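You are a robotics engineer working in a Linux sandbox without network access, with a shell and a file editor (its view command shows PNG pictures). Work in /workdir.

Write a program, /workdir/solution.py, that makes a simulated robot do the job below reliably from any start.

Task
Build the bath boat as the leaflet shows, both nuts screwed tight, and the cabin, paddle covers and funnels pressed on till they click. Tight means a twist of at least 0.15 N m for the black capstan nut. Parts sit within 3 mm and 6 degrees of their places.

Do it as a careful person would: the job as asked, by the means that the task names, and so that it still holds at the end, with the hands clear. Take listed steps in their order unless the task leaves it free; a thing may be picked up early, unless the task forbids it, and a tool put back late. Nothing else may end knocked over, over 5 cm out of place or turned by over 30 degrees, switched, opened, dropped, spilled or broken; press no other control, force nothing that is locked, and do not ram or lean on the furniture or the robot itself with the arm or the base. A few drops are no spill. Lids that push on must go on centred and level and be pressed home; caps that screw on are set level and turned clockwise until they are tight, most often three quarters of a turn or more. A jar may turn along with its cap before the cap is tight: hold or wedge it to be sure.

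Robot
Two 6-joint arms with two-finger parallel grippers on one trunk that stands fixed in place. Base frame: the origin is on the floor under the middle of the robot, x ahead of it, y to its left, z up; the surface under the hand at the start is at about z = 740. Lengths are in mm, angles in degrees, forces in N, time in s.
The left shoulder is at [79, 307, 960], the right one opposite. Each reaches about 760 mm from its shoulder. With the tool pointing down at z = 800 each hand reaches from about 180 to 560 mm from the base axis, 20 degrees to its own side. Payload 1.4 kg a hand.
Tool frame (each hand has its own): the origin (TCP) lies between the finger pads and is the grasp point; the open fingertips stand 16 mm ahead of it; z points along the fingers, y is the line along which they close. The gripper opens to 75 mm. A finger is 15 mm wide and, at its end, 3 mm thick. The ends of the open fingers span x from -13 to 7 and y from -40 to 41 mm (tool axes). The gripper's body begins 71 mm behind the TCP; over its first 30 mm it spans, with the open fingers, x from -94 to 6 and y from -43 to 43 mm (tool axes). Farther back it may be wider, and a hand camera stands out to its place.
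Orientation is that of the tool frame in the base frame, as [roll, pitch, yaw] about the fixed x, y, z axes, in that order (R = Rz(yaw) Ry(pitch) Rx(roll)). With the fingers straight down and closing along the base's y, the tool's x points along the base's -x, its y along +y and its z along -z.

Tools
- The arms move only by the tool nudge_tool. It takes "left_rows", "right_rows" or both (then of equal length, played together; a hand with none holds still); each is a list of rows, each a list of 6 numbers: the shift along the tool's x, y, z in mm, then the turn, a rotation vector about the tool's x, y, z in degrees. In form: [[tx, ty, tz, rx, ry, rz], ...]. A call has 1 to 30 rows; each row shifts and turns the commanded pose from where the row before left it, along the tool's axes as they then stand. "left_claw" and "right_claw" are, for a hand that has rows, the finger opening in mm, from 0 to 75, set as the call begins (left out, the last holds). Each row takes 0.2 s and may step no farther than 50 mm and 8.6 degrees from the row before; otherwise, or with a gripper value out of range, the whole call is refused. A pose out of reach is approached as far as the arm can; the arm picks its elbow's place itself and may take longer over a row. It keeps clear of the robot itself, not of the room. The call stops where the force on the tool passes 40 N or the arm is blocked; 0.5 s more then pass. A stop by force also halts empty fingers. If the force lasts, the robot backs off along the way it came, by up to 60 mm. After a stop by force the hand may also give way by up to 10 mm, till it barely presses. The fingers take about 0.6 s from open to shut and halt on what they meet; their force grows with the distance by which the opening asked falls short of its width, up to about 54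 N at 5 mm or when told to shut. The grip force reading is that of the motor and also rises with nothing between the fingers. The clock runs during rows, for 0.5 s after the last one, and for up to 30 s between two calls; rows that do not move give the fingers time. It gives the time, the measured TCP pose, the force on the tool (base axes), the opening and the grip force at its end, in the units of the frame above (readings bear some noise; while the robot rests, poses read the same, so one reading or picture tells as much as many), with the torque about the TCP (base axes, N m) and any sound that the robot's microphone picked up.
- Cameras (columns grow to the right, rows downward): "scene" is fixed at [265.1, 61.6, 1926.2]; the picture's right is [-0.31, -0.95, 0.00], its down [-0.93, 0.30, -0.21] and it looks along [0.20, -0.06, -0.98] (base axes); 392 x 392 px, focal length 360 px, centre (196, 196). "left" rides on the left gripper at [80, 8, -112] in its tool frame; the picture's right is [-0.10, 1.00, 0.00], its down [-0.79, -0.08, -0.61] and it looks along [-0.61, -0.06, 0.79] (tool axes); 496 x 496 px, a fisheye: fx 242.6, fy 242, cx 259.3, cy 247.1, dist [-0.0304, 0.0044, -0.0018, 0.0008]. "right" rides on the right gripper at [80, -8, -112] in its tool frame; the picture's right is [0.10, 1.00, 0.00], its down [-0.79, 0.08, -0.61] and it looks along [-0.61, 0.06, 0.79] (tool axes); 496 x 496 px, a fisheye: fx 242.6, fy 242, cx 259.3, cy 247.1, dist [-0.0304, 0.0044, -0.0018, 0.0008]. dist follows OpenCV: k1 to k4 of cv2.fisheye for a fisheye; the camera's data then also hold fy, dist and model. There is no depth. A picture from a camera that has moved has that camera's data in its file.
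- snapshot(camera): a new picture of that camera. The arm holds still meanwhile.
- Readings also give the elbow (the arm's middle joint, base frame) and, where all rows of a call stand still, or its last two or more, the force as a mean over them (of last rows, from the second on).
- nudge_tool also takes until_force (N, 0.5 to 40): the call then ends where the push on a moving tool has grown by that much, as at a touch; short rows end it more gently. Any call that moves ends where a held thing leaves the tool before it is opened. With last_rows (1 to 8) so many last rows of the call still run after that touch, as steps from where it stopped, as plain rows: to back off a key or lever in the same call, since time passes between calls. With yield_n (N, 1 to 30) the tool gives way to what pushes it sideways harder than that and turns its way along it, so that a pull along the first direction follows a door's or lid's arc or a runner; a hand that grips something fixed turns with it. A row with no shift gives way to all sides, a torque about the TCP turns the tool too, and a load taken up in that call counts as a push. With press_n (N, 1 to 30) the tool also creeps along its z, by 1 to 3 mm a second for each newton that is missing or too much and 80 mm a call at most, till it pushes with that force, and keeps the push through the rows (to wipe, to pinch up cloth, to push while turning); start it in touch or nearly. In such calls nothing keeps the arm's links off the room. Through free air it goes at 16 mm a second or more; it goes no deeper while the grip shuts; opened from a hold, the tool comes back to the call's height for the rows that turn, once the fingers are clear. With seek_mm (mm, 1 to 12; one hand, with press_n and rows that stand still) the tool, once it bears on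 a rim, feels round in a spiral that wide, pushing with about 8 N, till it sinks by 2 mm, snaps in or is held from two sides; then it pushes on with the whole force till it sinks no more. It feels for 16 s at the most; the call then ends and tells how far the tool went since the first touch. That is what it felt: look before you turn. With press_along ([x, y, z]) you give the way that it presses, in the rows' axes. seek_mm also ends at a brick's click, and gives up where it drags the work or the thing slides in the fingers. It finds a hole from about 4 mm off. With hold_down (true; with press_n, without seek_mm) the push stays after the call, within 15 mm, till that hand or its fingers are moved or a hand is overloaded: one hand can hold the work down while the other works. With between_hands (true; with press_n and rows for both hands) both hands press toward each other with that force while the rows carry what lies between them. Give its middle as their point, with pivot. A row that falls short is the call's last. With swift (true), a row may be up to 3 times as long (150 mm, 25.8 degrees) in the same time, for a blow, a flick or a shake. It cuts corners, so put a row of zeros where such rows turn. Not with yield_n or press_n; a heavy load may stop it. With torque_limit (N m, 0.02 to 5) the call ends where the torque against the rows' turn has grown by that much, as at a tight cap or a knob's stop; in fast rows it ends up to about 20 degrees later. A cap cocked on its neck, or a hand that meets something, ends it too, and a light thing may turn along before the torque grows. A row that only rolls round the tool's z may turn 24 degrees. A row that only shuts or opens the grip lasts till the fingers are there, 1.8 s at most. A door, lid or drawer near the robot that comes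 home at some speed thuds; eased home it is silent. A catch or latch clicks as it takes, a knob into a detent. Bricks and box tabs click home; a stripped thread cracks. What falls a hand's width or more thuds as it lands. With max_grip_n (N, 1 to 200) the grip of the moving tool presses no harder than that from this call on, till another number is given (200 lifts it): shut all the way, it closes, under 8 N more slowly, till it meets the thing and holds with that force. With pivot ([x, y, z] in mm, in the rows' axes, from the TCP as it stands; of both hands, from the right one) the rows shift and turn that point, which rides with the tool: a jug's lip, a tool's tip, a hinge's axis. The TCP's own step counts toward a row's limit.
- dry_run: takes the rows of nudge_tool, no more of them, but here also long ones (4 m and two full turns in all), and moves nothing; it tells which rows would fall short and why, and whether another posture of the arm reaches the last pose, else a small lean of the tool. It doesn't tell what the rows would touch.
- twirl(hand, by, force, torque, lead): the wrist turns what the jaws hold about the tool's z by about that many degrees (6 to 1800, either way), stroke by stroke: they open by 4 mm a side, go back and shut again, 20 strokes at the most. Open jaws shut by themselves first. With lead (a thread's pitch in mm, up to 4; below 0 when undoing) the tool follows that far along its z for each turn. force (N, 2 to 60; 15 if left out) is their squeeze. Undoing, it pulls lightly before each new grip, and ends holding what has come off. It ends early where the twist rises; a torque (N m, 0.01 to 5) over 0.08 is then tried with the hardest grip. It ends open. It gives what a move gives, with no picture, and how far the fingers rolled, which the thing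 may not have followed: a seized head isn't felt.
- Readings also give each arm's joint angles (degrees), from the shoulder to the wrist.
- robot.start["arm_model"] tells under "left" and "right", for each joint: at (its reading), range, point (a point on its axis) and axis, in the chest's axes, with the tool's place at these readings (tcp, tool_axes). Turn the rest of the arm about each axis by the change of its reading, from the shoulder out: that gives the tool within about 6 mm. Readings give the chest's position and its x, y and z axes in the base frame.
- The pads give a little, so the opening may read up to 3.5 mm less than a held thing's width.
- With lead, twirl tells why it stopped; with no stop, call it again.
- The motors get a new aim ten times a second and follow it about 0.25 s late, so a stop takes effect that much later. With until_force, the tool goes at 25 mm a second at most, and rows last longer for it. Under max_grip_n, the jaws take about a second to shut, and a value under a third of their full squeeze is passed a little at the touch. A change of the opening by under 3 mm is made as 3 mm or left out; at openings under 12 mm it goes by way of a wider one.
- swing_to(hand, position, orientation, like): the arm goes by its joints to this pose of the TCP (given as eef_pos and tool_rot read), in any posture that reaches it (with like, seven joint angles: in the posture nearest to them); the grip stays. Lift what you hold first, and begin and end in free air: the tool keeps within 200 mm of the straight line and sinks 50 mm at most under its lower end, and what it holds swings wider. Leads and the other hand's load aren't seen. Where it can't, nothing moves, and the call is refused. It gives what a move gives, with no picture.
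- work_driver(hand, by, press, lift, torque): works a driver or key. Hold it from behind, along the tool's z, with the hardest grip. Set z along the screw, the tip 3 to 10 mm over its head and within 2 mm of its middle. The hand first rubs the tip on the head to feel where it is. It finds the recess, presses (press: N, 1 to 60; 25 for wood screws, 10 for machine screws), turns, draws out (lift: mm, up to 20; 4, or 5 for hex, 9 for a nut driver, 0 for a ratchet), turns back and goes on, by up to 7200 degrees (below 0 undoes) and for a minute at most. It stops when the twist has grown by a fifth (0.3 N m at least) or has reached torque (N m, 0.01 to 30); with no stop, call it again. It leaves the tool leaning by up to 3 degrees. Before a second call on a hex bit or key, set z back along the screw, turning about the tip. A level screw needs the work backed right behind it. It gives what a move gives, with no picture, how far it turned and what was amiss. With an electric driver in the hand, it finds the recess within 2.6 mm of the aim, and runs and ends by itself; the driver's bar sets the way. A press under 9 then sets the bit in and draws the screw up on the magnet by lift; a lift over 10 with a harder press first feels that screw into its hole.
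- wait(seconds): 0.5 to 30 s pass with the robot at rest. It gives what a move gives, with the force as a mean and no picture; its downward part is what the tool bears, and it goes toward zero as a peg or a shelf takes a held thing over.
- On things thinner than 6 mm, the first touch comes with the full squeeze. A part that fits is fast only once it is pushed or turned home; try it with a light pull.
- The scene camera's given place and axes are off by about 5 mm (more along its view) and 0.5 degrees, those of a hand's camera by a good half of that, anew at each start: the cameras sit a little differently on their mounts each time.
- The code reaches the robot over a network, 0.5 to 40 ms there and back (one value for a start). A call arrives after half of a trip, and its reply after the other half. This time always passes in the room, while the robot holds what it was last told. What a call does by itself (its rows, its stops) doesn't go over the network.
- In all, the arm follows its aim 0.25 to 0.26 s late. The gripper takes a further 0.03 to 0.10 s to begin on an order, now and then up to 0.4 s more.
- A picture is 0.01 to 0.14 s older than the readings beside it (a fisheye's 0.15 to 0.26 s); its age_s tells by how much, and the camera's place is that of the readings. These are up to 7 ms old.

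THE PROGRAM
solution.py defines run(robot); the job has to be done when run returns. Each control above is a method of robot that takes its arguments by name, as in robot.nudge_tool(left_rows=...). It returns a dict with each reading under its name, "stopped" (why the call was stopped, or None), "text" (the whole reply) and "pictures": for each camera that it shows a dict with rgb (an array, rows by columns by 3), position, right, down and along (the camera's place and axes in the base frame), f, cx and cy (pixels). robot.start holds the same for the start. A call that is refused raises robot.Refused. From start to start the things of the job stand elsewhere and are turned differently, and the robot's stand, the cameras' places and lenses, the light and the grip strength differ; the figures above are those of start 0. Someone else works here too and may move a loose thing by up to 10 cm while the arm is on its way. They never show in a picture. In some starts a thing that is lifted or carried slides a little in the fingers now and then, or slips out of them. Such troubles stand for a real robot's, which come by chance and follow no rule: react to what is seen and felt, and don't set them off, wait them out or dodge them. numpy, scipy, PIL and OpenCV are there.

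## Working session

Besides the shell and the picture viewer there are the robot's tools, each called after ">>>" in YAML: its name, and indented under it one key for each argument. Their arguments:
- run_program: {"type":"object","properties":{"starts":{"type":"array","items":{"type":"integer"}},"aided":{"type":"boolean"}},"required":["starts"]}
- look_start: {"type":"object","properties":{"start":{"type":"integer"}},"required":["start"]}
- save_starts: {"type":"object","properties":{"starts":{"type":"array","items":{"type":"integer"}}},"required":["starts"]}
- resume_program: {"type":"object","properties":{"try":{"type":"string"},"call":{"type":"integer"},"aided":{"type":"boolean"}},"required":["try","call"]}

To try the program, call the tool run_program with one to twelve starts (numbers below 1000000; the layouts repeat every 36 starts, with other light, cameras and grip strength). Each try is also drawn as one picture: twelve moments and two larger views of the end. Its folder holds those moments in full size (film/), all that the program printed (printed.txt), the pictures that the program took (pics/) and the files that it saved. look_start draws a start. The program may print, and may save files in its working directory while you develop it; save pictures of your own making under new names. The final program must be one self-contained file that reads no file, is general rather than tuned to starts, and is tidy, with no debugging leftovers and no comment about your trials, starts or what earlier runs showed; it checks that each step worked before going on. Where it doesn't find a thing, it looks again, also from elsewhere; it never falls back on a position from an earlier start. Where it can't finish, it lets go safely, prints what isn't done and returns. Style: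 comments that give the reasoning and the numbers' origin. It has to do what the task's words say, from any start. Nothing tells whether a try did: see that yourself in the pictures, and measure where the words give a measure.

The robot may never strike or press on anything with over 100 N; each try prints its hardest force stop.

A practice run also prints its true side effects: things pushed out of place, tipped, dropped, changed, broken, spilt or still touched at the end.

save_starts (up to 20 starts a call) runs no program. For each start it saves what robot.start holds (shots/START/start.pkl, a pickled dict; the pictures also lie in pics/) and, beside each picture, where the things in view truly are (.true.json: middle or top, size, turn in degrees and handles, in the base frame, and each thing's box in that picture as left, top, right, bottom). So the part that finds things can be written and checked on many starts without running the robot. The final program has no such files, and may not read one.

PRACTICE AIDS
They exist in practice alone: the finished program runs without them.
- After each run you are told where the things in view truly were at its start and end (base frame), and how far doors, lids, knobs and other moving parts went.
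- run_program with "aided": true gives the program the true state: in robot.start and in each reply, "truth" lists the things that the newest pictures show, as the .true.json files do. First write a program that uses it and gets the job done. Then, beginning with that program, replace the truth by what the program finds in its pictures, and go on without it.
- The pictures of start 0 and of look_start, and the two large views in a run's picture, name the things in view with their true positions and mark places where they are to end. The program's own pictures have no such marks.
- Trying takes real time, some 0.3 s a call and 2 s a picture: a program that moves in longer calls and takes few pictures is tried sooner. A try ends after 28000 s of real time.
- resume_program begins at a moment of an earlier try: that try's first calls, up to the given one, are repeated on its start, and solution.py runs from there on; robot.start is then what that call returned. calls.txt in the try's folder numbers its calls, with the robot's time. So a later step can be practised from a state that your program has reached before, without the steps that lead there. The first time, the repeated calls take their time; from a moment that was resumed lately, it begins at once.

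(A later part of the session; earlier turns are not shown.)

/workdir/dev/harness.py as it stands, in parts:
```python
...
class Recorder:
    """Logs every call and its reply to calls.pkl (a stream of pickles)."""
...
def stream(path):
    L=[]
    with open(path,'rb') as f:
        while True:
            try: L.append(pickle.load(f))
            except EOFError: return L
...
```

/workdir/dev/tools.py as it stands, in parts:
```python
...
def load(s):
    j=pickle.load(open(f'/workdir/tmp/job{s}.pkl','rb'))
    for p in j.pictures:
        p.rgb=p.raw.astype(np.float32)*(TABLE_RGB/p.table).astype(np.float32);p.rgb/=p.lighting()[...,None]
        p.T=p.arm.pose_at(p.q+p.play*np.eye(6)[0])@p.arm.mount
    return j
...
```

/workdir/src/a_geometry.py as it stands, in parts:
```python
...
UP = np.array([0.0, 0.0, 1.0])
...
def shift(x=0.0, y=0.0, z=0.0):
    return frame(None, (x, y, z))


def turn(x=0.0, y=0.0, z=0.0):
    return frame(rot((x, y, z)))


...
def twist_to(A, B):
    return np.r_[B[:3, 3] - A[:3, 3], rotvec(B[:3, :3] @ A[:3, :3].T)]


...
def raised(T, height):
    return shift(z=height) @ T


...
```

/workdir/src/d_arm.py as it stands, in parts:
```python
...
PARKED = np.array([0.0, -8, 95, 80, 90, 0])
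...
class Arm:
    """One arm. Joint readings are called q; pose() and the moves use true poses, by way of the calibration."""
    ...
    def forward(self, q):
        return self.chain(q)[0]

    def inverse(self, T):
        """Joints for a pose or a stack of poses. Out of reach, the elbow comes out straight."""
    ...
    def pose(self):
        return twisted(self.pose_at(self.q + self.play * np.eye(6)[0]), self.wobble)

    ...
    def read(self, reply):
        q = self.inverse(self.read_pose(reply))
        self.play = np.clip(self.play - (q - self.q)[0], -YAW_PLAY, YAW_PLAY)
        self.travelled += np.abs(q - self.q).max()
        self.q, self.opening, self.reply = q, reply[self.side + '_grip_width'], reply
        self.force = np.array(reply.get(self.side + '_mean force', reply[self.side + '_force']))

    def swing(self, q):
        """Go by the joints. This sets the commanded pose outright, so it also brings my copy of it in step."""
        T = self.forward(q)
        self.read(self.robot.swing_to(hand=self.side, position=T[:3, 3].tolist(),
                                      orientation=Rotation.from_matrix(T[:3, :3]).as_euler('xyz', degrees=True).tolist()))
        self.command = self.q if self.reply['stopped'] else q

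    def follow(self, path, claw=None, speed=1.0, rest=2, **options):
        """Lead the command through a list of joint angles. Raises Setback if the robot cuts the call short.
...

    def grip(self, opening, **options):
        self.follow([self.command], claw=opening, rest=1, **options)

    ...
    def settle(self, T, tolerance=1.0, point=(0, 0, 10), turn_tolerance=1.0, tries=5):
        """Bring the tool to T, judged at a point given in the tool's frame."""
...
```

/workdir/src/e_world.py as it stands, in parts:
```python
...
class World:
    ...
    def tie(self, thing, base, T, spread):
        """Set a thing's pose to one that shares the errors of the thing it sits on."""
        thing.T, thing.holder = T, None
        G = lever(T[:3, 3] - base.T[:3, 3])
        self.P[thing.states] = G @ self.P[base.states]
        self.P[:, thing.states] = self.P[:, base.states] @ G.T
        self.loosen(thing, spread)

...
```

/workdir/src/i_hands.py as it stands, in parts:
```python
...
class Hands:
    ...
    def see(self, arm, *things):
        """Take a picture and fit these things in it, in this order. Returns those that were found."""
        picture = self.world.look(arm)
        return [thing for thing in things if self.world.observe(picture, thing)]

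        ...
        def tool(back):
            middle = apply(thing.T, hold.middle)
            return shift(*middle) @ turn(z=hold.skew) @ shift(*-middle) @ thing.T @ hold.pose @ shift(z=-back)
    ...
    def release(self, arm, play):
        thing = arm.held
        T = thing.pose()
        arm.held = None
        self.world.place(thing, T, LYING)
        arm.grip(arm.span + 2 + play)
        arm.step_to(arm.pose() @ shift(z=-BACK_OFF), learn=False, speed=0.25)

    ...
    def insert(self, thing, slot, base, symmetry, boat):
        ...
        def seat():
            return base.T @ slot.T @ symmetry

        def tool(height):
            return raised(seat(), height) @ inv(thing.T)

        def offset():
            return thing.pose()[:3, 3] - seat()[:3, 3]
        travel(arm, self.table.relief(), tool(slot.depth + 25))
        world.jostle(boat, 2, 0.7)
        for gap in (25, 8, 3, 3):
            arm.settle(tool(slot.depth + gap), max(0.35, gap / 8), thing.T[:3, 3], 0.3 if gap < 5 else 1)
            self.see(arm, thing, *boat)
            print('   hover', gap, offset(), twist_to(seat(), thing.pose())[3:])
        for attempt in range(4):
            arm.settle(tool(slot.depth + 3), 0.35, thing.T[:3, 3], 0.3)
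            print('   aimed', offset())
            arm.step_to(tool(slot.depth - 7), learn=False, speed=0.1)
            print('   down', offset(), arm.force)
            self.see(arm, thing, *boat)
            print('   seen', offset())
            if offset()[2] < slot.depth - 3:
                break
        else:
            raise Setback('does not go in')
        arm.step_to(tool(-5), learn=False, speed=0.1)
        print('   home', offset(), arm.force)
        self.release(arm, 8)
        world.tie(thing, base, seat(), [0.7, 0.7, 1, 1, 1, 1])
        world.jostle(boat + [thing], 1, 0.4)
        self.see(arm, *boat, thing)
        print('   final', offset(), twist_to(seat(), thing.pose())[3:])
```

```bash
cd /workdir && cat src/j_job.py; cat dev/spy.py dev/tail_steps.py dev/build.py dev/tail_id.py dev/lk.py
```

```text
from i_hands import *

# ----------------------------------------------------------------------- job

# Survey poses of the left hand (the right one's are mirrored): x, y, z, the way it faces, its tilt forward.
LOOKOUTS = ((400, 170, 970, -20, 18), (330, 130, 950, -15, 0), (340, 340, 950, 5, 0), (420, 390, 940, 40, 22),
            (520, 350, 920, 5, 30), (500, 140, 920, -10, 30))


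class Job:
    def __init__(self, robot):
        self.robot, self.things = robot, kit()
        self.world = World(robot, self.things)
        self.part = {thing.name: thing for thing in self.things}
        self.pictures = []

    def lookout(self, arm, k):
        x, y, z, facing, tilt = LOOKOUTS[k]
        return arm.joints_for(shift(x, arm.sign * y, z) @ turn(z=arm.sign * facing) @ turn(y=180 - tilt))

    def park(self, arm):
        arm.follow([PARKED + [12 * arm.sign, 0, 0, 0, 0, 0]], claw=75)

    def glance(self, arm, q):
        """Go to q, take a picture and calibrate on the fingers and the hull."""
        world, hull = self.world, self.part['hull']
        arm.follow(q)
        picture = world.look(arm)
        self.pictures.append(picture)
        world.observe(picture)
        if hull.T is None:
            for score, T in sightings(world, [picture], hull)[:1]:
                if score > 0.45:
                    world.place(hull, shift(T[0, 3], T[1, 3], TABLE_Z) @ turn(z=heading(T[:, 0])), [25, 25, 0.1, 0.05, 0.05, 6])
        if hull.T is not None:
            world.observe(picture, hull)

    def calibrate(self, arm):
        visited, home = [arm.q], self.lookout(arm, 0)
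        for k in range(8):
            target = apply(self.part['hull'].T, [60 * (k % 3 - 1), 0, 20])
            T = viewpoints(arm, target, (330, 260)[k % 2])
            x, y, z = np.concatenate([apply(T, BODY_POINTS), fingers_at(T, 75)], axis=1).T
            # The room isn't known yet, but this box over the middle of the table is free.
            options = arm.joints_for(T[((x > SHELF) & (x < 620) & (np.abs(y) < 480) & (z > TABLE_Z + 110)).all(0)])
            if len(options):
                apart = np.linalg.norm((options[:, None] - visited) * [1, 1, 1, 1, 1, 0.4], axis=2).min(1)
                visited.append(options[np.argmax(apart)])
                self.glance(arm, [home, visited[-1]])
        arm.follow([home])

    def survey(self):
        for arm in self.world.arms:
            arm.swing(PARKED + [12 * arm.sign, 0, 0, 0, 0, 0])
        doubt = self.world.P.copy()
        for arm in self.world.arms:
            for k in range(len(LOOKOUTS)):
                self.glance(arm, [self.lookout(arm, k)])
            self.calibrate(arm)
            self.park(arm)
        # The first pictures were fitted from a poor guess, so start the filter anew from where it has got to.
        hull = self.part['hull']
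        for _ in range(2):
            self.world.P = doubt.copy()
            self.world.loosen(hull, [25, 25, 0.1, 0.05, 0.05, 6])
            self.world.review(self.pictures[::-1], [None, hull])

    def take_stock(self):
        """Find all parts in the survey's pictures. The small pale ones come last: they resemble patches of the cabin."""
        world, part = self.world, self.part
        pale = [part['ballast bar'], part['wheelhouse']]
        assign(world, self.pictures, [thing for thing in self.things if thing.T is None and thing.colours and thing not in pale])
        assign(world, self.pictures, pale)
        if part['wheels'].T is not None and part['mast'].T is not None:
            wheels, mast = part['wheels'].middle(), part['mast'].middle()
            T = shift(*wheels[:2], TABLE_Z) @ turn(z=heading(mast - wheels) - heading(SOCKET))
            world.place(part['holder'], T, LYING)
            plate = footprint(part['holder'], T)
            for thing in self.things:   # what overlaps the holder's plate may lean on it
                if thing.T is not None and thing.stands is thing.rests and thing.pinches:
                    if min(gap_to(plate, corner) for corner in apply(thing.T, thing.shape.corners)) < 2:
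                        world.loosen(thing, [0, 0, 4, 8, 8, 0])
        world.review(self.pictures, [thing for thing in self.things if thing.T is not None and thing.colours])
        self.table = Table(world, self.pictures)
        self.hands = Hands(world, self.table)
        self.boat, self.grips = [part['hull']], {}

    def fetch(self, thing, goal, most_lean=55):
        """Get the thing into a hand that can bring it to its goal. Returns the symmetry it will get there with."""
        if thing.shape not in self.grips:
            self.grips[thing.shape] = Grips(thing)
        for _ in range(5):
            route = Route(self.table, thing, self.grips[thing.shape], goal, most_lean)
            if not thing.holder:
                hold = route.first_hold()
                if not np.isfinite(hold.cost):
                    raise Setback(f'no way to take the {thing.name}')
                self.use(hold.arm)
                self.hands.pick(thing, hold)
            T, symmetry = route.next_stop()
            if symmetry is not None:
                return symmetry
            self.hands.put_down(thing, T)
            if goal is None:
                return None
        raise Setback(f'the {thing.name} gets no nearer to its place')

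    def use(self, arm):
        """Only one arm works at a time; the other waits, raised, on its own side."""
        for other in self.world.arms:
            rest = PARKED + [12 * other.sign, 0, 0, 0, 0, 0]
            if other is not arm and np.abs(other.q - rest).max() > 5:
                travel(other, self.table.relief(), other.pose_at(rest))

    def moor(self):
        hull = self.part['hull']
        T, blocking = self.table.berth(hull, [self.part['holder'], self.part['deck']])
        for thing in blocking:
            self.fetch(thing, None)
        if T is not None:
            self.fetch(hull, T)
            self.hands.put_down(hull, T)

    def mount(self, slot):
        thing, base = self.part[slot.part], self.part[slot.base]
        symmetry = self.fetch(thing, base.T @ slot.T, 3 if 'nut' in slot.part else 55)
        self.hands.insert(thing, slot, base, symmetry, self.boat)
        self.boat.append(thing)
# development only: logging wrappers; exec'd inside the built solution
import pickle,time,contextlib,traceback,sys,os
np.set_printoptions(precision=1,suppress=True,linewidth=200)
LOOKS=open('looks.pkl','wb');REC=[None];BASE=[0]
def ncall(): return REC[0].n+BASE[0]
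def _wrap(cls,name,before=None,after=None):
    f=getattr(cls,name)
    def g(self,*a,**k):
        if before: before(self,*a,**k)
        r=f(self,*a,**k)
        if after: after(self,r,*a,**k)
        return r
    setattr(cls,name,g)
_seen=[]
def _obs(w,r,p,thing=None,*a,**k):
    if thing is None or getattr(p,'n',None)!=REC[0].n: return
    _seen.append(f"{thing.name.split()[-1][:5]}{'' if r else '!'} {w.last.score:.2f}/{w.last.support:.2f}/{w.last.length:.0f}")
    pickle.dump((p.n,p.T,p.arm.side,p.arm.mount,p.arm.opening,thing.name,w.last.T,w.last.score,bool(r),{t.name:inv(p.T)@t.pose() for t in w.things if t.T is not None}),LOOKS);LOOKS.flush()
def _look(w,p,arm): p.n=REC[0].n;_seen.clear()
_wrap(World,'observe',after=_obs);_wrap(World,'look',after=_look)
_wrap(Hands,'see',after=lambda h,r,arm,*t,**k: print(f'  #{REC[0].n} see',' '.join(_seen),'wob',arm.wobble[:3]))
def lean(T): return round(float(np.degrees(np.arccos(np.clip(-T[2,2],-1,1)))))
_wrap(Hands,'pick',lambda h,t,hold: print(f' pick {t.name} {hold.arm.side} at',t.middle()[:2].round(),'lean',lean(t.T@hold.pose),'w',hold.width,'skew',hold.skew,f'cost {hold.cost:.1f} call',ncall()),
      lambda h,r,t,hold: print('  held: span',hold.arm.span,'pinch',apply(t.T,hold.middle),'planned',apply(inv(hold.pose),hold.middle),'turned',twist_to(inv(hold.pose),t.T)[3:]))
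_wrap(Hands,'put_down',lambda h,t,T: print(f' put {t.name} at',apply(T,t.shape.middle)[:2].round(),'lean',lean(T@inv(t.T)),'call',ncall()))
_wrap(Hands,'insert',lambda h,t,s,b,S,*a: print(f' insert {t.name} lean',lean(b.T@s.T@S@inv(t.T)),'call',ncall()))
def _read(a,r,reply):
    extra={k:v for k,v in reply.items() if not k.startswith(('left','right','chest')) and k not in('t','text','pictures','truth','arm_model') and v}
    if extra and REC[0]: print(f'  #{REC[0].n}',extra)
_wrap(Arm,'read',after=_read)
def save_job(job,step):
    r=job.robot;pics=job.pictures;job.pictures=[];job.robot=job.world.robot=None;g=job.grips;job.grips={}
    for a in job.world.arms: a.robot=None;a.reply={k:v for k,v in a.reply.items() if k!='pictures'}
    state=dict(P=job.world.P,table=job.world.table,arms=[{k:v for k,v in vars(a).items() if k not in('robot','held')} for a in job.world.arms],
      things={t.name:t.T for t in job.things},tab={k:v for k,v in vars(job.table).items() if k!='world'},boat=[t.name for t in job.boat],step=step,call=ncall(),t=r.last['t'])
    pickle.dump(state,open(f'state{step}.pkl','wb'))
    job.robot=job.world.robot=r;job.pictures=pics;job.grips=g
    for a in job.world.arms: a.robot=r
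def load_job(rec):
    """Find the saved state whose clock and pose match the resumed start."""
    import glob
    for f in sorted(glob.glob('/workdir/runs/*/state*.pkl'),reverse=True):
        st=pickle.load(open(f,'rb'))
        if abs(st['t']-rec.start['t'])<0.15: break
    else: raise RuntimeError('no state')
    start=dict(rec.start);first=pickle.load(open('/workdir/shots/0/start.pkl','rb'))
    rec.start={**first,**{k:v for k,v in start.items() if k!='pictures'}}
    job=Job(rec);job.world.P=st['P'];job.world.table=st['table']
    for a,v in zip(job.world.arms,st['arms']): vars(a).update(v)
    for t in job.things: t.T=st['things'][t.name]
    job.table=Table.__new__(Table);vars(job.table).update(st['tab']);job.table.world=job.world
    job.hands=Hands(job.world,job.table);job.boat=[job.part[n] for n in st['boat']];job.grips={};BASE[0]=st['call']
    print('resumed',f);return job,st['step']
def drive(robot,steps_of,last=99):
    rec=REC[0]=Recorder(robot);out=[]
    with open('log.txt','w',buffering=1) as f, contextlib.redirect_stdout(f):
        try:
            if robot.start['t']>1: job,done=load_job(rec)
            else: job,done=Job(rec),-1
            for k,(name,step) in enumerate(steps_of(job)):
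                if done<k<=last:
                    t0=time.process_time();print('==',k,name,'call',ncall());step();save_job(job,k);out.append(f'{k}:{ncall()}');print(f'   cpu {time.process_time()-t0:.0f}')
        except BaseException as e:
            traceback.print_exc(file=f);out.append(repr(e)[:150])
    print(' '.join(out))
exec(open('/workdir/dev/spy.py').read())
def steps_of(job):
    return [('survey',lambda:(job.survey(),job.take_stock())),('moor',job.moor)]+[(s.part,lambda s=s:job.mount(s)) for s in SLOTS]
def run(robot): drive(robot,steps_of,5)
# concatenates src/*.py into solution.py; with an argument appends dev/<arg>.py as a development tail
import glob,re,sys
parts=[]
for f in sorted(glob.glob('/workdir/src/[a-z]_*.py')):
    parts.append(re.sub(r'^from [a-z]_\w+ import \*\n','',open(f).read(),flags=re.M).strip('\n'))
text='\n\n\n'.join(parts)+'\n'
if len(sys.argv)>1:
    text="import os\nos.environ['OMP_NUM_THREADS']=os.environ['OPENBLAS_NUM_THREADS']='1'\n"+text+"\n\nimport sys\nsys.path.insert(0,'/workdir/dev')\nfrom harness import *\n"+open(f'/workdir/dev/{sys.argv[1]}.py').read()
open('/workdir/solution.py','w').write(text)
def run(robot):
    np.set_printoptions(precision=2,suppress=True,linewidth=200)
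    rec=Recorder(robot);arm=Arm(rec,'right');rng=np.random.default_rng(0)
    arm.swing(arm.q);D=np.array([.25,1.0,.55,.7,.55,.4])
    for T0 in (shift(400,-80,880)@turn(z=30)@turn(y=175),shift(420,20,890)@turn(z=10)@turn(y=140)):
        q0=arm.inverse(T0);arm.follow([q0])
        down=arm.inverse(raised(T0,-1))-q0;sg=np.where(down<0,-1,1);print('down',down)
        def sw(q):
            T=arm.forward(q);arm.read(rec.swing_to(hand='right',position=T[:3,3].tolist(),orientation=Rotation.from_matrix(T[:3,:3]).as_euler('xyz',degrees=True).tolist(),like=[q[0],q[1],0,*q[2:]]));arm.command=q
        V={'stroke1':lambda q:arm.follow([q-8*down-2.2*sg*D]*2+[q]),
           'stroke3':lambda q:arm.follow([q-10*down-2.2*sg*D]*2+[q-10*down,q-5*down,q]),
           'dither':lambda q:arm.follow([q+a*sg*D for a in(-1.8,1.6,-1.4,1.2,-1.05,.9,-.75)]+[q]),
           'swing':lambda q:(arm.follow([q-8*down-2.2*sg*D],rest=0),sw(q))}
        for name,f in V.items():
            R=[];t0=rec.last['t']
            for i in range(10):
                T=shift(*rng.normal(0,1,3))@T0;f(arm.inverse(T));J=np.array(rec.last['right_joint angles'])[[0,1,3,4,5,6]]
                R.append(np.r_[twist_to(T,arm.forward(arm.q)),J-arm.inverse(T)])
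            print(name,round((rec.last['t']-t0)/10,1),'mean',np.mean(R,0)[:6],'sd',np.std(R,0))
# python3 lk.py RUN n1 n2:name ... [half=..] [N=..] [raw=1]: overlays of recorded looks
from tools import *
def main(run,*args):
    opt=dict(a.split('=') for a in args if '=' in a);N=int(opt.get('N',330));K={t.name:t for t in kit()}
    want=[a.split(':') for a in args if '=' not in a];ns={int(w[0]) for w in want}
    C={}
    with open(f'/workdir/runs/{run}/calls.pkl','rb') as f:
        for i in range(max(ns)+1):
            c=pickle.load(f)
            if i in ns: C[i]=c
    L=stream(f'/workdir/runs/{run}/looks.pkl');ims=[]
    for w in want:
        n=int(w[0]);ls=[l for l in L if l[0]==n];_,T,side,mount,op,_,_,_,_,poses=ls[-1]
        p=Picture(unpack(C[n][2])['pictures'][side]);p.T=T
        names=[l[5] for l in ls];focus=[k for k in K if w[1] in k][0] if len(w)>1 else names[0]
        items=[(K[k].shape,poses[k]) for k in names];hand=[(hand_shapes(op),inv(mount)),(HAND_BODY,inv(mount))]
        if 'fing' in opt: items.append(hand.pop(0))
        c=p.project(apply(poses[focus],K[focus].shape.middle));half=float(opt.get('half',55))
        if half>200: c=np.array([248,248.])
        if 'raw' in opt: ims.append(overlay(p,[],N,c,half))
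        if opt.get('raw')!='2': ims.append(label(overlay(p,items,N,c,half,hand+[(K[k].shape,poses[k]) for k in poses if k not in names]),str(n)))
    out(grid(ims,min(len(ims),int(opt.get('cols',4)))))
if __name__=='__main__': main(*sys.argv[1:])
```

```bash
cd /workdir && cat dev/harness.py dev/tools.py dev/jq.py && ls runs | tail -20 && cat runs/014_start9/log.txt | head -40 && tail -5 runs/014_start9/calls.txt
```

```text
import pickle,cv2,numpy as np,time,traceback,copy
cv2.setNumThreads(1)
def pack(r):
    r=dict(r)
    if r.get('pictures'):
        r['pictures']={k:{**p,'rgb':cv2.imencode('.png',np.asarray(p['rgb']),[cv2.IMWRITE_PNG_COMPRESSION,1])[1]} for k,p in r['pictures'].items()}
    return r
def unpack(r):
    r=dict(r)
    if r.get('pictures'):
        r['pictures']={k:{**p,'rgb':cv2.imdecode(p['rgb'],cv2.IMREAD_COLOR)} for k,p in r['pictures'].items()}
    return r
class Recorder:
    """Logs every call and its reply to calls.pkl (a stream of pickles)."""
    def __init__(s,robot):
        s.robot=robot;s.start=robot.start;s.Refused=robot.Refused;s.n=0;s.f=open('calls.pkl','wb');s.put('start',{},robot.start);s.last=robot.start
    def put(s,name,kw,r): pickle.dump((name,kw,pack(r)),s.f);s.f.flush()
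    def __getattr__(s,name):
        if name.startswith('__'): raise AttributeError(name)
        def call(**kw):
            r=getattr(s.robot,name)(**kw);s.n+=1;s.put(name,kw,r);s.last=r;return r
        return call
def stream(path):
    L=[]
    with open(path,'rb') as f:
        while True:
            try: L.append(pickle.load(f))
            except EOFError: return L
class Ended(BaseException): pass
class Replay:
    class Refused(Exception): pass
    def __init__(s,run,n=0):
        s.L=stream(f'/workdir/runs/{run}/calls.pkl');s.start=unpack(s.L[0][2]);s.n=n
    def __getattr__(s,name):
        if name.startswith('__'): raise AttributeError(name)
        def call(**kw):
            k=s.n+1
            while k<len(s.L) and s.L[k][0]!='snapshot': k+=1
            if name!='snapshot':
                k-=1
                while s.L[k][0]=='snapshot': k-=1
                return {**s.L[k][2],'stopped':None,'text':''}
            if k>=len(s.L): raise Ended(k)
            s.n=k;return unpack(s.L[k][2])
        return call
from vis import *
from harness import *
from j_job import *
NAMES={'blue boat hull':['hull'],'steel ballast bar':['ballast bar'],'orange paddle wheels':['wheels'],'yellow rudder':['rudder'],'brown boat deck':['deck'],'teal cabin roof':['roof'],'cream wheelhouse':['wheelhouse'],'white mast':['mast'],'life ring':['life ring'],'black capstan nut':['first nut','second nut'],'red paddle cover':['red cover'],'green paddle cover':['green cover'],'white boat cabin':['cabin'],'yellow boat funnel':['first funnel','second funnel']}
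def load(s):
    j=pickle.load(open(f'/workdir/tmp/job{s}.pkl','rb'))
    for p in j.pictures:
        p.rgb=p.raw.astype(np.float32)*(TABLE_RGB/p.table).astype(np.float32);p.rgb/=p.lighting()[...,None]
        p.T=p.arm.pose_at(p.q+p.play*np.eye(6)[0])@p.arm.mount
    return j
def truths(s):
    D={}
    for t in truth(s):
        D[[n for n in NAMES[t['name']] if n not in D][0]]=t
    return D
def true_poses(t,thing):
    c=np.array(t['centre']);n=thing.name;Z=turn(z=t['yaw']);Rs=[Z]
    if 'cover' in n: Rs=[Z,Z@turn(z=180)]
    if t['tilt']>20:
        if 'funnel' in n: Rs=[turn(z=a)@turn(y=90) for a in range(0,360,15)]
        else: Rs=[Z@turn(x=a*t['tilt']) for a in(1,-1)]
    return [frame(R,c)@shift(*-thing.shape.middle) for R in Rs]
from tools import *
def trace(run,side):
    """(call, command, reading, kw) for every moving call"""
    arm=None;o=[]
    for i,(name,kw,r) in enumerate(stream(f'/workdir/runs/{run}/calls.pkl')):
        if arm is None:
            first=pickle.load(open('/workdir/shots/0/start.pkl','rb'))
            arm=Arm(SimpleNamespace(start={**first,**{k:v for k,v in r.items() if k!='pictures'}}),side);C=arm.read_pose(r)
        if name=='swing_to' and kw['hand']==side: C=frame(Rotation.from_euler('xyz',kw['orientation'],degrees=True).as_matrix(),kw['position'])
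        for row in kw.get(side+'_rows',[]): C=C@frame(rot(row[3:]),row[:3])
        if side+'_eef_pos' in r: o.append((i,arm.inverse(C),arm.inverse(arm.read_pose(r)),name,kw,r))
    return arm,o
if __name__=='__main__':
    arm,o=trace(sys.argv[1],sys.argv[2])
    for a,b in zip(o,o[1:]):
        if int(sys.argv[3])<=b[0]<=int(sys.argv[4]): print(b[0],b[3][:4],'dc',(100*(b[1]-a[1])).round().astype(int),'dq',(100*(b[2]-a[2])).round().astype(int),'lead',(100*(b[1]-b[2])).round().astype(int))
007_start3
008_start10
008_start14
008_start2
009_start10
009_start2
010_start9
011_start9
012_start1
012_start11
012_start4
012_start8
013_start1
013_start11
013_start16
013_start8
014_start4
014_start9
015_start9
016_start9
== 0 survey call 0
   cpu 31
== 1 moor call 64
   cpu 1
== 2 rudder call 64
 pick rudder right at [ 410. -214.] lean 2 w 27 skew 0 cost 10.0 call 64
  #67 see rudde 0.84/0.77/239 wob [ 0.2  0.  -0.5]
  #69 see rudde 0.82/0.78/247 wob [ 0.  -0.  -0.2]
  #74 see rudde 0.79/0.63/248 wob [ 0. -0. -0.]
  held: span 26.6 pinch [ 1.  -0.1 11.4] planned [ 0.  0. 11.] turned [-0.2  1.9 -0.6]
 put rudder at [ 328. -220.] lean 0 call 74
  #77 see rudde 0.71/0.56/247 wob [ 0. -0. -0.]
  #85 see rudde 0.74/0.66/243 wob [ 0.   0.  -0.6]
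 pick rudder right at [ 327. -222.] lean 32 w 27 skew 0 cost 6.3 call 85
  #87 see rudde 0.61/0.54/194 wob [ 0.1 -0.1  0.2]
  #89 see rudde 0.77/0.65/189 wob [-0.   0.2 -0.6]
  #95 see rudde 0.84/0.64/182 wob [-0.   0.  -0.1]
  held: span 26.6 pinch [ 0.1 -0.1 13.5] planned [ 0.   0.  13.5] turned [-0.  -0.3 -0.2]
 insert rudder lean 50 call 95
  #98 see rudde 0.77/0.63/180 hull 0.73/0.48/781 wob [-0.1  0.1 -0.8]
   hover 25 [ 0.7  2.3 59.4] [ 0.7  0.3 -0.6]
  #102 see rudde 0.76/0.67/183 hull 0.72/0.46/773 wob [-0.1 -0.4 -1.2]
   hover 8 [ 0.7  0.  42.3] [ 0.1  0.3 -0.2]
  #108 see rudde 0.68/0.63/214 hull 0.67/0.40/745 wob [ 0.1  0.2 -0.6]
   hover 3 [-0.1 -0.6 38.2] [-0.6  0.5 -0.1]
  #114 see rudde 0.63/0.48/211 hull 0.66/0.42/784 wob [-0.   0.2 -0.7]
   hover 3 [ 1.1  0.8 40.1] [ 0.3 -0.1 -0.1]
   aimed [ 0.2  1.  39.2]
   down [-0.   1.  34.8] [-0.4 -1.4  1.9]
  #121 see rudde 0.71/0.70/174 hull 0.69/0.42/757 wob [ 0.   0.3 -0.4]
   seen [ 0.2  1.1 35.1]
   aimed [-0.6 -0.4 37.5]
   down [ 1.8  1.7 34.9] [0.3 0.8 1.8]
  #128 see rudde 0.73/0.73/174 hull 0.70/0.44/712 wob [-0.   0.4 -0.3]
   seen [ 1.8  2.  34.9]
   aimed [-0.7  0.  37.6]
   down [ 1.1  1.6 34.8] [-1.2 -2.3  0.8]
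  #135 see rudde 0.74/0.74/174 hull 0.69/0.42/717 wob [ 0.3 -0.1 -0.3]
   seen [ 1.8  1.  34.8]
   aimed [ 0.4 -0.  39.6]
138 243.5 s nudge_tool
139 244.7 s nudge_tool
140 246.0 s nudge_tool
141 247.7 s nudge_tool
142 247.7 s snapshot
```

```bash
cd /workdir && python3 - <<'E'
import re
p='src/d_arm.py';s=open(p).read()
s=s.replace('''    def grip(self, opening, **options):''','''    def press(self, force, rows=3, **options):
        """Push straight down. The robot creeps on its own meanwhile, so my copy of its command becomes a guess."""
        along = -UP @ self.pose()[:3, :3]
        self.read(self.robot.nudge_tool(**{self.side + '_rows': [[0] * 6] * rows}, press_n=force, press_along=along.tolist(), **options))
        self.command = self.q

    def grip(self, opening, **options):''')
open(p,'w').write(s)
p='src/i_hands.py';s=open(p).read()
a=s.index("        for gap in (25, 8, 3, 3):");b=s.index("        self.release(arm, 8)")
s=s[:a]+'''        for gap in (25, 6):
            arm.settle(tool(slot.depth + gap), max(1, gap / 8), thing.T[:3, 3], 1)
            self.see(arm, thing, *boat)
            print('   hover', gap, offset(), twist_to(seat(), thing.pose())[3:])
        arm.settle(tool(slot.depth + 2), 1, thing.T[:3, 3], 1, 3)
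        print('   aimed', offset(), arm.reply['t'])
        arm.press(6, seek_mm=3)
        print('   sought', offset(), arm.force, arm.reply['text'])
        self.see(arm, thing, *boat)
        print('   seen', offset())
'''+s[b:]
s=s.replace("        world.tie(thing, base, seat()","        arm.swing(arm.q)\n        world.tie(thing, base, seat()")
open(p,'w').write(s)
E
python3 dev/build.py tail_steps
```

```text
(no output)
```

>>> resume_program:
  try: "014_start9"
  call: 64

```text
start 9: the program ran to its end; ended at 196 s after 46 calls; force stops 0; side effects: none; picture: runs/017_start9/film.png
truly, at the start (base frame, mm): blue boat hull middle [424.0, -6.0, 770.0], turned -95.0 degrees; steel ballast bar middle [331.0, -336.0, 750.0], turned -90.0 degrees; orange paddle wheels middle [487.0, -306.0, 774.0], turned -93.0 degrees; yellow rudder middle [414.0, -216.0, 745.0], turned 83.0 degrees; brown boat deck middle [540.0, 34.0, 751.0], turned -92.0 degrees; teal cabin roof middle [598.0, 373.0, 748.0], turned 95.0 degrees; cream wheelhouse middle [401.0, -283.0, 754.0], turned -102.0 degrees; white mast middle [508.0, -391.0, 787.0], turned -93.0 degrees; life ring middle [292.0, -42.0, 745.0], turned 168.0 degrees; black capstan nut middle [351.0, 125.0, 749.0], turned -66.0 degrees; black capstan nut middle [316.0, 332.0, 749.0], turned 11.0 degrees; red paddle cover middle [376.0, 458.0, 749.0], turned 145.0 degrees; green paddle cover middle [296.0, 187.0, 749.0], turned -87.0 degrees; white boat cabin middle [236.0, -236.0, 760.0], turned -71.0 degrees; yellow boat funnel middle [296.0, -148.0, 751.0], turned -62.0 degrees; yellow boat funnel middle [393.0, -432.0, 751.0], turned 2.0 degrees
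truly, at the end (base frame, mm): blue boat hull middle [429.0, 10.0, 770.0], turned -100.0 degrees; steel ballast bar middle [331.0, -336.0, 750.0], turned -90.0 degrees; orange paddle wheels middle [487.0, -306.0, 774.0], turned -93.0 degrees; yellow rudder middle [444.0, 157.0, 801.0], turned 89.0 degrees; brown boat deck middle [540.0, 34.0, 751.0], turned -92.0 degrees; teal cabin roof middle [598.0, 373.0, 748.0], turned 95.0 degrees; cream wheelhouse middle [401.0, -283.0, 754.0], turned -102.0 degrees; white mast middle [508.0, -391.0, 787.0], turned -93.0 degrees; life ring middle [292.0, -42.0, 745.0], turned 168.0 degrees; black capstan nut middle [351.0, 125.0, 749.0], turned -66.0 degrees; black capstan nut middle [316.0, 332.0, 749.0], turned 11.0 degrees; red paddle cover middle [376.0, 458.0, 749.0], turned 145.0 degrees; green paddle cover middle [296.0, 187.0, 749.0], turned -87.0 degrees; white boat cabin middle [236.0, -236.0, 760.0], turned -71.0 degrees; yellow boat funnel middle [296.0, -148.0, 751.0], turned -62.0 degrees; yellow boat funnel middle [393.0, -432.0, 751.0], turned 2.0 degrees
KeyError('t')
```

```bash
cd /workdir && tail -32 runs/017_start9/log.txt | cut -c1-900; ls runs/017_start9 runs/017_start9/film
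```

```text
   sought [21.1 19.3 34.5] [-1.1  0.3  5.2] t: 191.5
left_eef_pos: [294.8, 345.6, 1050.8]
left_tool_rot: [179.9, 13.9, -167.8]
left_force: [-0.7, -0.4, -0.3]
left_mean force: [1.11, -0.11, 0.86]
left_torque: [0.0, -0.02, 0.0]
left_grip_width: 74.9
left_grip_force: 0.0
left_joint angles: [-10.9, -8.1, 0.0, 95.0, 79.2, 90.4, 1.2]
left_elbow: [43.1, 296.9, 1221.1]
right_eef_pos: [436.7, 165.6, 838.7]
right_tool_rot: [167.3, 55.5, 164.8]
right_force: [0.5, 0.7, 1.1]
right_mean force: [-1.14, 0.3, 5.21]
right_torque: [-0.03, -0.08, -0.02]
right_grip_width: 26.6
right_grip_force: 26.7
right_joint angles: [60.3, 57.8, 0.0, 63.2, 22.1, 136.3, 52.5]
right_elbow: [180.9, -89.1, 1101.0]
right joints allow a turn about the tool's z of: [60.0, -170.0]
the right tool went since the first touch: [9.8, 10.8, -1.6]
chest position: [0.1, 0.1, 959.9]
chest axes: [[1.0, 0.0, 0.0], [0.0, 1.0, 0.0], [0.0, 0.0, 1.0]]
stopped in row 3 (right hand): it sank and bears again, or is held from two sides; the commanded pose is now the measured one
  #42 see rudde 0.64/0.44/218 hull! 0.26/0.04/691 wob [-0.  -0.  -0.1]
   seen [21.3 19.6 35.7]
  #46 see hull! 0.60/0.05/689 rudde! 0.01/0.01/194 wob [-0. -0. -0.]
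   final [0. 0. 0.] [0. 0. 0.]
Traceback (most recent call last):
  File "<string>", line 62, in drive
  File "<string>", line 35, in save_job
KeyError: 't'
runs/017_start9:
calls.pkl
calls.txt
film
film.png
log.txt
looks.pkl
pics
printed.txt
solution.py

runs/017_start9/film:
00_0s.png
01_13s.png
02_29s.png
03_45s.png
04_57s.png
05_69s.png
06_93s.png
07_112s.png
08_128s.png
09_144s.png
10_174s.png
11_196s.png
```

View /workdir/runs/017_start9/film.png

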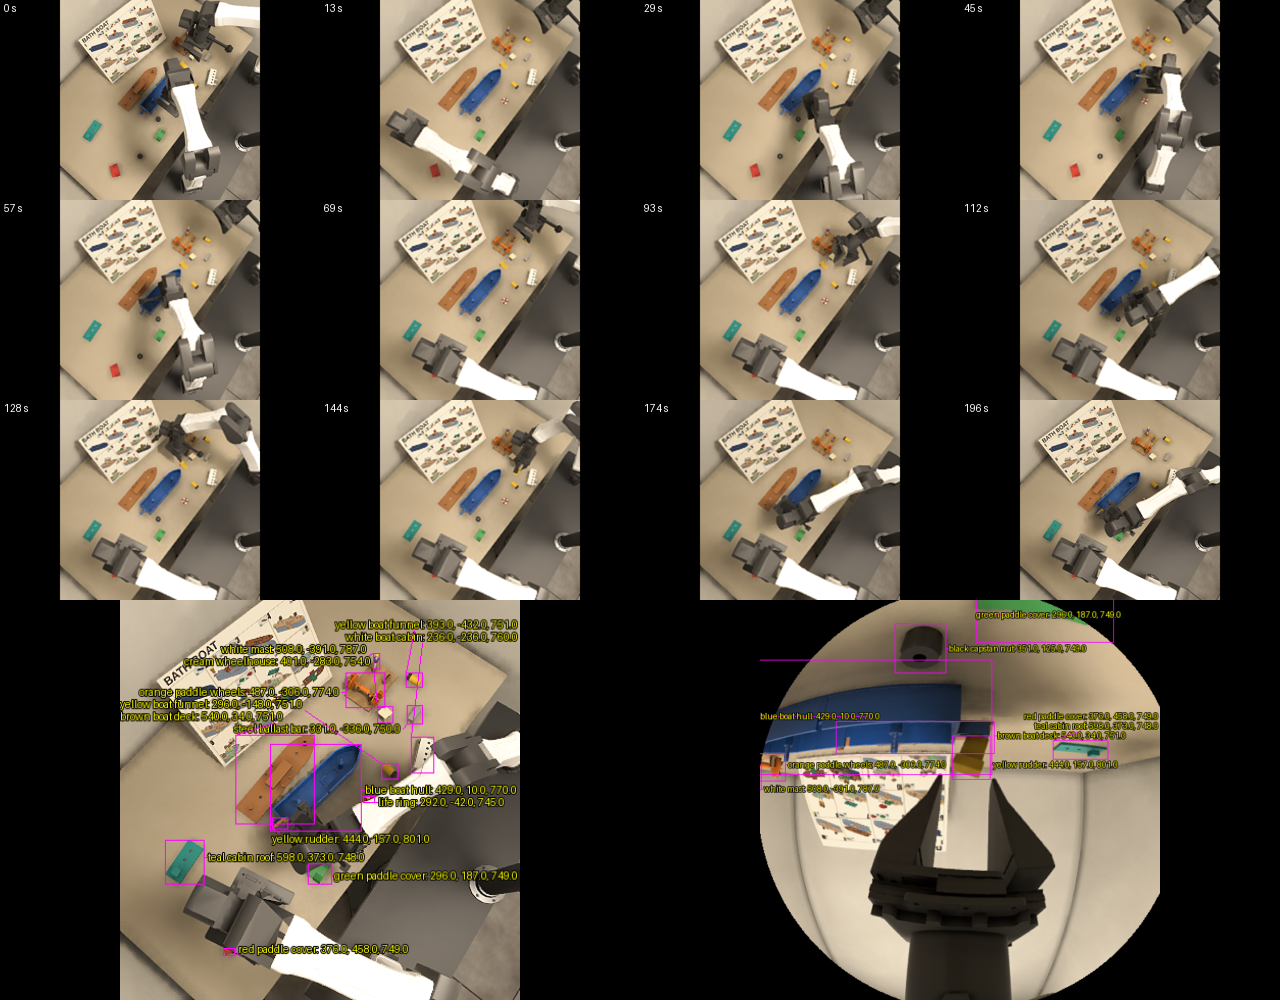

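```bash
cd /workdir && cat > dev/tail_id.py <<'E'
def run(robot):
    np.set_printoptions(precision=2,suppress=True,linewidth=200)
    rec=Recorder(robot);arm=Arm(rec,'right');rng=np.random.default_rng(0)
    Arm(rec,'left').swing(PARKED+[12,0,0,0,0,0])
    arm.swing(arm.q);D=np.array([.25,1.0,.55,.7,.55,.4]);f=open('log.txt','w');out={}
    for k,T0 in enumerate((shift(400,-80,880)@turn(z=30)@turn(y=175),shift(420,20,890)@turn(z=10)@turn(y=140))):
        q0=arm.inverse(T0);arm.follow([q0])
        down=arm.inverse(raised(T0,-1))-q0;sg=np.where(down<0,-1,1);print('down',down,file=f)
        def stroke(q,extra,n,rest=2,dwell=3):
            a=q-8*down-sg*(2*D+extra)
            arm.follow([a]*dwell+list(np.linspace(a,q,n+1)[1:]),rest=rest)
        V={'A.6/1':(1,.6,1),'B.6/3':(1,.6,3),'C1.5/3':(1,1.5,3),'Drest6':(1,1.5,3,6),'Efixed':(0,1.5,3),'F1/8':(1,1,8),'G1.5/1':(1,1.5,1)}
        for name,(r,*a) in V.items():
            R=[]
            for i in range(12):
                T=shift(*rng.normal(0,r,3))@T0;q=arm.inverse(T);stroke(q,*a);J=np.array(rec.last['right_joint angles'])[[0,1,3,4,5,6]]
                R.append(np.r_[twist_to(T,arm.forward(arm.q)),J-q,q-q0])
            R=np.array(R)[1:];out[k,name]=R
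            print(name,'mean',np.mean(R,0)[6:12],'sd',np.std(R,0)[:3],np.std(R,0)[6:12],file=f)
    pickle.dump(out,open('out.pkl','wb'));f.close()
E
python3 dev/build.py tail_id
```

```text
(no output)
```

>>> run_program:
  starts: [9]

```text
start 9: the program ran to its end; ended at 387 s after 172 calls; force stops 0; side effects: none; picture: runs/018_start9/film.png
truly, at the start (base frame, mm): blue boat hull middle [424.0, -6.0, 770.0], turned -95.0 degrees; steel ballast bar middle [331.0, -336.0, 750.0], turned -90.0 degrees; orange paddle wheels middle [487.0, -306.0, 774.0], turned -93.0 degrees; yellow rudder middle [414.0, -216.0, 745.0], turned 83.0 degrees; brown boat deck middle [540.0, 34.0, 751.0], turned -92.0 degrees; teal cabin roof middle [598.0, 373.0, 748.0], turned 95.0 degrees; cream wheelhouse middle [401.0, -283.0, 754.0], turned -102.0 degrees; white mast middle [508.0, -391.0, 787.0], turned -93.0 degrees; life ring middle [292.0, -42.0, 745.0], turned 168.0 degrees; black capstan nut middle [351.0, 125.0, 749.0], turned -66.0 degrees; black capstan nut middle [316.0, 332.0, 749.0], turned 11.0 degrees; red paddle cover middle [376.0, 458.0, 749.0], turned 145.0 degrees; green paddle cover middle [296.0, 187.0, 749.0], turned -87.0 degrees; white boat cabin middle [236.0, -236.0, 760.0], turned -71.0 degrees; yellow boat funnel middle [296.0, -148.0, 751.0], turned -62.0 degrees; yellow boat funnel middle [393.0, -432.0, 751.0], turned 2.0 degrees
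truly, at the end (base frame, mm): blue boat hull middle [424.0, -6.0, 770.0], turned -95.0 degrees; steel ballast bar middle [331.0, -336.0, 750.0], turned -90.0 degrees; orange paddle wheels middle [487.0, -306.0, 774.0], turned -93.0 degrees; yellow rudder middle [414.0, -216.0, 745.0], turned 83.0 degrees; brown boat deck middle [540.0, 34.0, 751.0], turned -92.0 degrees; teal cabin roof middle [598.0, 373.0, 748.0], turned 95.0 degrees; cream wheelhouse middle [401.0, -283.0, 754.0], turned -102.0 degrees; white mast middle [508.0, -391.0, 787.0], turned -93.0 degrees; life ring middle [292.0, -42.0, 745.0], turned 168.0 degrees; black capstan nut middle [351.0, 125.0, 749.0], turned -66.0 degrees; black capstan nut middle [316.0, 332.0, 749.0], turned 11.0 degrees; red paddle cover middle [376.0, 458.0, 749.0], turned 145.0 degrees; green paddle cover middle [296.0, 187.0, 749.0], turned -87.0 degrees; white boat cabin middle [236.0, -236.0, 760.0], turned -71.0 degrees; yellow boat funnel middle [296.0, -148.0, 751.0], turned -62.0 degrees; yellow boat funnel middle [393.0, -432.0, 751.0], turned 2.0 degrees
```

```bash
cd /workdir && cat runs/018_start9/log.txt
```

```text
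down [ 0.    0.05  0.16 -0.2   0.    0.  ]
A.6/1 mean [-0.3  -0.77 -0.81  0.61 -0.44 -0.35] sd [0.73 1.05 1.64] [0.13 0.16 0.28 0.25 0.06 0.15]
B.6/3 mean [-0.23 -0.96 -0.25  0.61 -0.66 -0.36] sd [0.45 0.84 0.81] [0.12 0.27 0.36 0.23 0.15 0.11]
C1.5/3 mean [-0.15 -0.73 -0.37  0.57 -0.61 -0.41] sd [0.5  0.4  0.84] [0.08 0.13 0.14 0.17 0.12 0.16]
Drest6 mean [-0.13 -0.66 -0.51  0.72 -0.64 -0.39] sd [0.91 0.66 0.99] [0.07 0.16 0.36 0.23 0.08 0.14]
Efixed mean [-0.14 -0.72 -0.65  1.   -0.68 -0.44] sd [0.63 0.67 1.17] [0.09 0.24 0.44 0.29 0.1  0.07]
F1/8 mean [-0.15 -0.63 -0.97  1.27 -0.76 -0.41] sd [0.39 0.43 0.99] [0.08 0.21 0.23 0.17 0.15 0.11]
G1.5/1 mean [-0.07 -0.78 -1.2   1.27 -0.57 -0.2 ] sd [1.06 0.93 1.86] [0.1  0.28 0.5  0.32 0.14 0.15]
down [ 0.    0.08  0.13 -0.2   0.    0.  ]
A.6/1 mean [-0.09 -1.13 -0.96  1.21 -0.46 -0.23] sd [0.97 0.98 1.65] [0.11 0.21 0.29 0.26 0.09 0.18]
B.6/3 mean [-0.06 -0.79 -0.82  1.31 -0.65 -0.29] sd [0.55 0.84 0.97] [0.09 0.21 0.23 0.21 0.13 0.15]
C1.5/3 mean [-0.09 -0.63 -0.93  1.36 -0.75 -0.45] sd [0.54 0.82 0.71] [0.09 0.13 0.32 0.26 0.18 0.13]
Drest6 mean [-0.13 -0.73 -0.7   1.23 -0.85 -0.58] sd [0.53 0.69 1.04] [0.09 0.13 0.28 0.22 0.14 0.2 ]
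Efixed mean [-0.16 -0.83 -0.63  1.27 -0.95 -0.71] sd [0.46 0.67 0.78] [0.1  0.15 0.18 0.14 0.17 0.16]
F1/8 mean [-0.22 -0.76 -0.86  1.5  -1.   -0.86] sd [0.5  0.48 0.83] [0.1  0.12 0.17 0.21 0.13 0.13]
G1.5/1 mean [-0.1  -1.04 -0.74  1.07 -0.62 -0.71] sd [0.82 0.66 1.54] [0.14 0.3  0.33 0.3  0.12 0.12]
```

```bash
cd /workdir && python3 - <<'E'
import pickle,numpy as np
np.set_printoptions(precision=2,suppress=True,linewidth=200)
o=pickle.load(open('runs/018_start9/out.pkl','rb'))
for k in (0,1): print(o[k,'Efixed'][:,:12])
print(o[0,'F1/8'][:,:12])
E
```

```text
[[-1.6   0.4   5.7   0.67  0.04  0.45 -0.   -0.89 -0.02  0.6  -0.54 -0.39]
 [-1.   -1.1   6.7   0.8   0.    0.16 -0.3  -1.09  0.18  0.5  -0.64 -0.39]
 [-0.1   0.9   8.6   0.87 -0.3   0.46 -0.1  -1.09 -0.42  0.7  -0.64 -0.39]
 [-0.4   0.6   6.8   0.62  0.13  0.45 -0.1  -0.49 -0.82  1.1  -0.64 -0.49]
 [-0.5   0.4   6.7   0.62  0.13  0.45 -0.1  -0.59 -0.62  1.   -0.64 -0.49]
 [ 0.2   0.7  10.1   0.9  -0.17  0.26 -0.2  -0.89 -0.92  1.3  -0.74 -0.39]
 [ 0.5   1.6   7.1   0.67  0.04  0.55 -0.   -0.29 -1.22  1.2  -0.64 -0.49]
 [-0.3   0.9   7.2   0.93  0.19  0.38 -0.2  -0.59 -0.82  1.1  -0.94 -0.49]
 [-1.3  -0.2   6.8   0.84  0.14  0.17 -0.2  -0.79 -0.32  0.8  -0.74 -0.29]
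 [ 0.    0.2   8.4   0.7   0.18  0.36 -0.2  -0.59 -1.12  1.4  -0.74 -0.49]
 [ 0.1   1.    8.2   0.67  0.04  0.55 -0.1  -0.59 -1.12  1.3  -0.64 -0.49]]
[[-0.9  -0.    8.    0.19  0.24  0.69 -0.15 -0.87 -0.78  1.43 -0.77 -0.56]
 [-0.8   0.9   7.2   0.34  0.27  0.82 -0.15 -0.77 -0.68  1.13 -0.97 -0.66]
 [-0.6   1.7   7.5   0.12  0.22  0.63  0.05 -0.57 -1.08  1.53 -0.57 -0.36]
 [-1.8   0.3   6.8   0.27  0.25  1.06 -0.05 -0.87 -0.38  1.03 -0.97 -0.76]
 [-0.6   0.2   6.2   0.29  0.56  1.02 -0.25 -0.67 -0.68  1.23 -1.27 -0.86]
 [-0.9   0.4   7.1   0.17  0.34  0.89 -0.15 -0.77 -0.68  1.23 -0.87 -0.76]
 [-1.7   0.3   7.6   0.23  0.45  1.06 -0.15 -0.87 -0.58  1.33 -1.07 -0.76]
 [-1.3  -0.1   7.4   0.23  0.45  0.86 -0.15 -0.87 -0.58  1.33 -0.87 -0.56]
 [-1.5   0.2   7.2   0.15  0.44  0.99 -0.15 -0.77 -0.58  1.33 -0.97 -0.76]
 [-0.3  -0.6   8.    0.34  0.27  1.02 -0.35 -0.97 -0.48  1.13 -1.07 -0.96]
 [-0.9  -1.    9.4   0.27  0.25  1.06 -0.25 -1.17 -0.48  1.33 -0.97 -0.86]]
[[-0.5   0.44  8.58  0.93  0.19  0.28 -0.17 -0.77 -0.79  1.16 -0.83 -0.36]
 [-0.12  1.01  7.75  0.62  0.13  0.45 -0.09 -0.46 -1.12  1.27 -0.55 -0.48]
 [-0.13  1.44  9.61  0.93  0.19  0.48 -0.22 -0.61 -1.28  1.58 -0.92 -0.51]
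 [-0.29  0.15  5.88  0.69  0.4   0.27 -0.22 -0.31 -0.81  1.12 -0.83 -0.51]
 [-0.24  0.48  8.89  0.72 -0.05  0.25 -0.15 -0.78 -0.83  1.21 -0.61 -0.24]
 [-0.23  0.71  9.56  1.06  0.15  0.19 -0.2  -0.9  -0.95  1.24 -0.94 -0.29]
 [-0.79  0.21  8.87  0.89  0.06  0.47 -0.17 -0.93 -0.54  1.06 -0.82 -0.56]
 [ 0.59  0.58  8.94  0.63 -0.1   0.15 -0.19 -0.68 -1.02  1.3  -0.53 -0.28]
 [-0.01  1.27  8.42  0.88  0.28  0.28 -0.14 -0.41 -1.32  1.42 -0.94 -0.33]
 [-0.24  0.89  8.59  0.85 -0.08  0.36 -0.15 -0.75 -0.8   1.04 -0.76 -0.44]
 [-0.98  1.3   7.73  0.43  0.25  0.64  0.06 -0.35 -1.18  1.53 -0.63 -0.53]]
```

```bash
cd /workdir/dev && python3 - <<'E'
from harness import *
import glob
seen=set()
for f in sorted(glob.glob('../runs/*/calls.pkl')):
    try: L=stream(f)
    except Exception as e: continue
    for n,kw,r in L:
        t=r.get('text','').split('\n')
        for l in t:
            if not l.startswith(('left_','right_','t:','chest','left joints','right joints')):
                k=''.join(c for c in l if not c.isdigit())[:60]
                if k not in seen: seen.add(k);print(f[8:20],n,l[:400],'|',r.get('stopped'))
L=stream('../runs/017_start9/calls.pkl');print([k for k in L[41][2]],[k for k in L[42][2]])
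E
```

```text
012_start1/c snapshot taken | None
016_start9/c nudge_tool right hand out of reach, approached as far as the arm can: row 4 (row 4: the arm would meet the other arm; short by 17.0 mm and 7.0 degrees) | None
017_start9/c nudge_tool the right tool went since the first touch: [9.8, 10.8, -1.6] | stopped in row 3 (right hand): it sank and bears again, or is held from two sides; the commanded pose is now the measured one
017_start9/c nudge_tool stopped in row 3 (right hand): it sank and bears again, or is held from two sides; the commanded pose is now the measured one | stopped in row 3 (right hand): it sank and bears again, or is held from two sides; the commanded pose is now the measured one
['stopped', 'text', 't', 'left_eef_pos', 'left_tool_rot', 'left_force', 'left_mean force', 'left_torque', 'left_grip_width', 'left_grip_force', 'left_joint angles', 'left_elbow', 'right_eef_pos', 'right_tool_rot', 'right_force', 'right_mean force', 'right_torque', 'right_grip_width', 'right_grip_force', 'right_joint angles', 'right_elbow', "right joints allow a turn about the tool's z of", 'the right tool went since the first touch', 'chest position', 'chest axes', 'stopped in row 3 (right hand)', 'pictures'] ['stopped', 'text', 'taken', 'pictures']
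```

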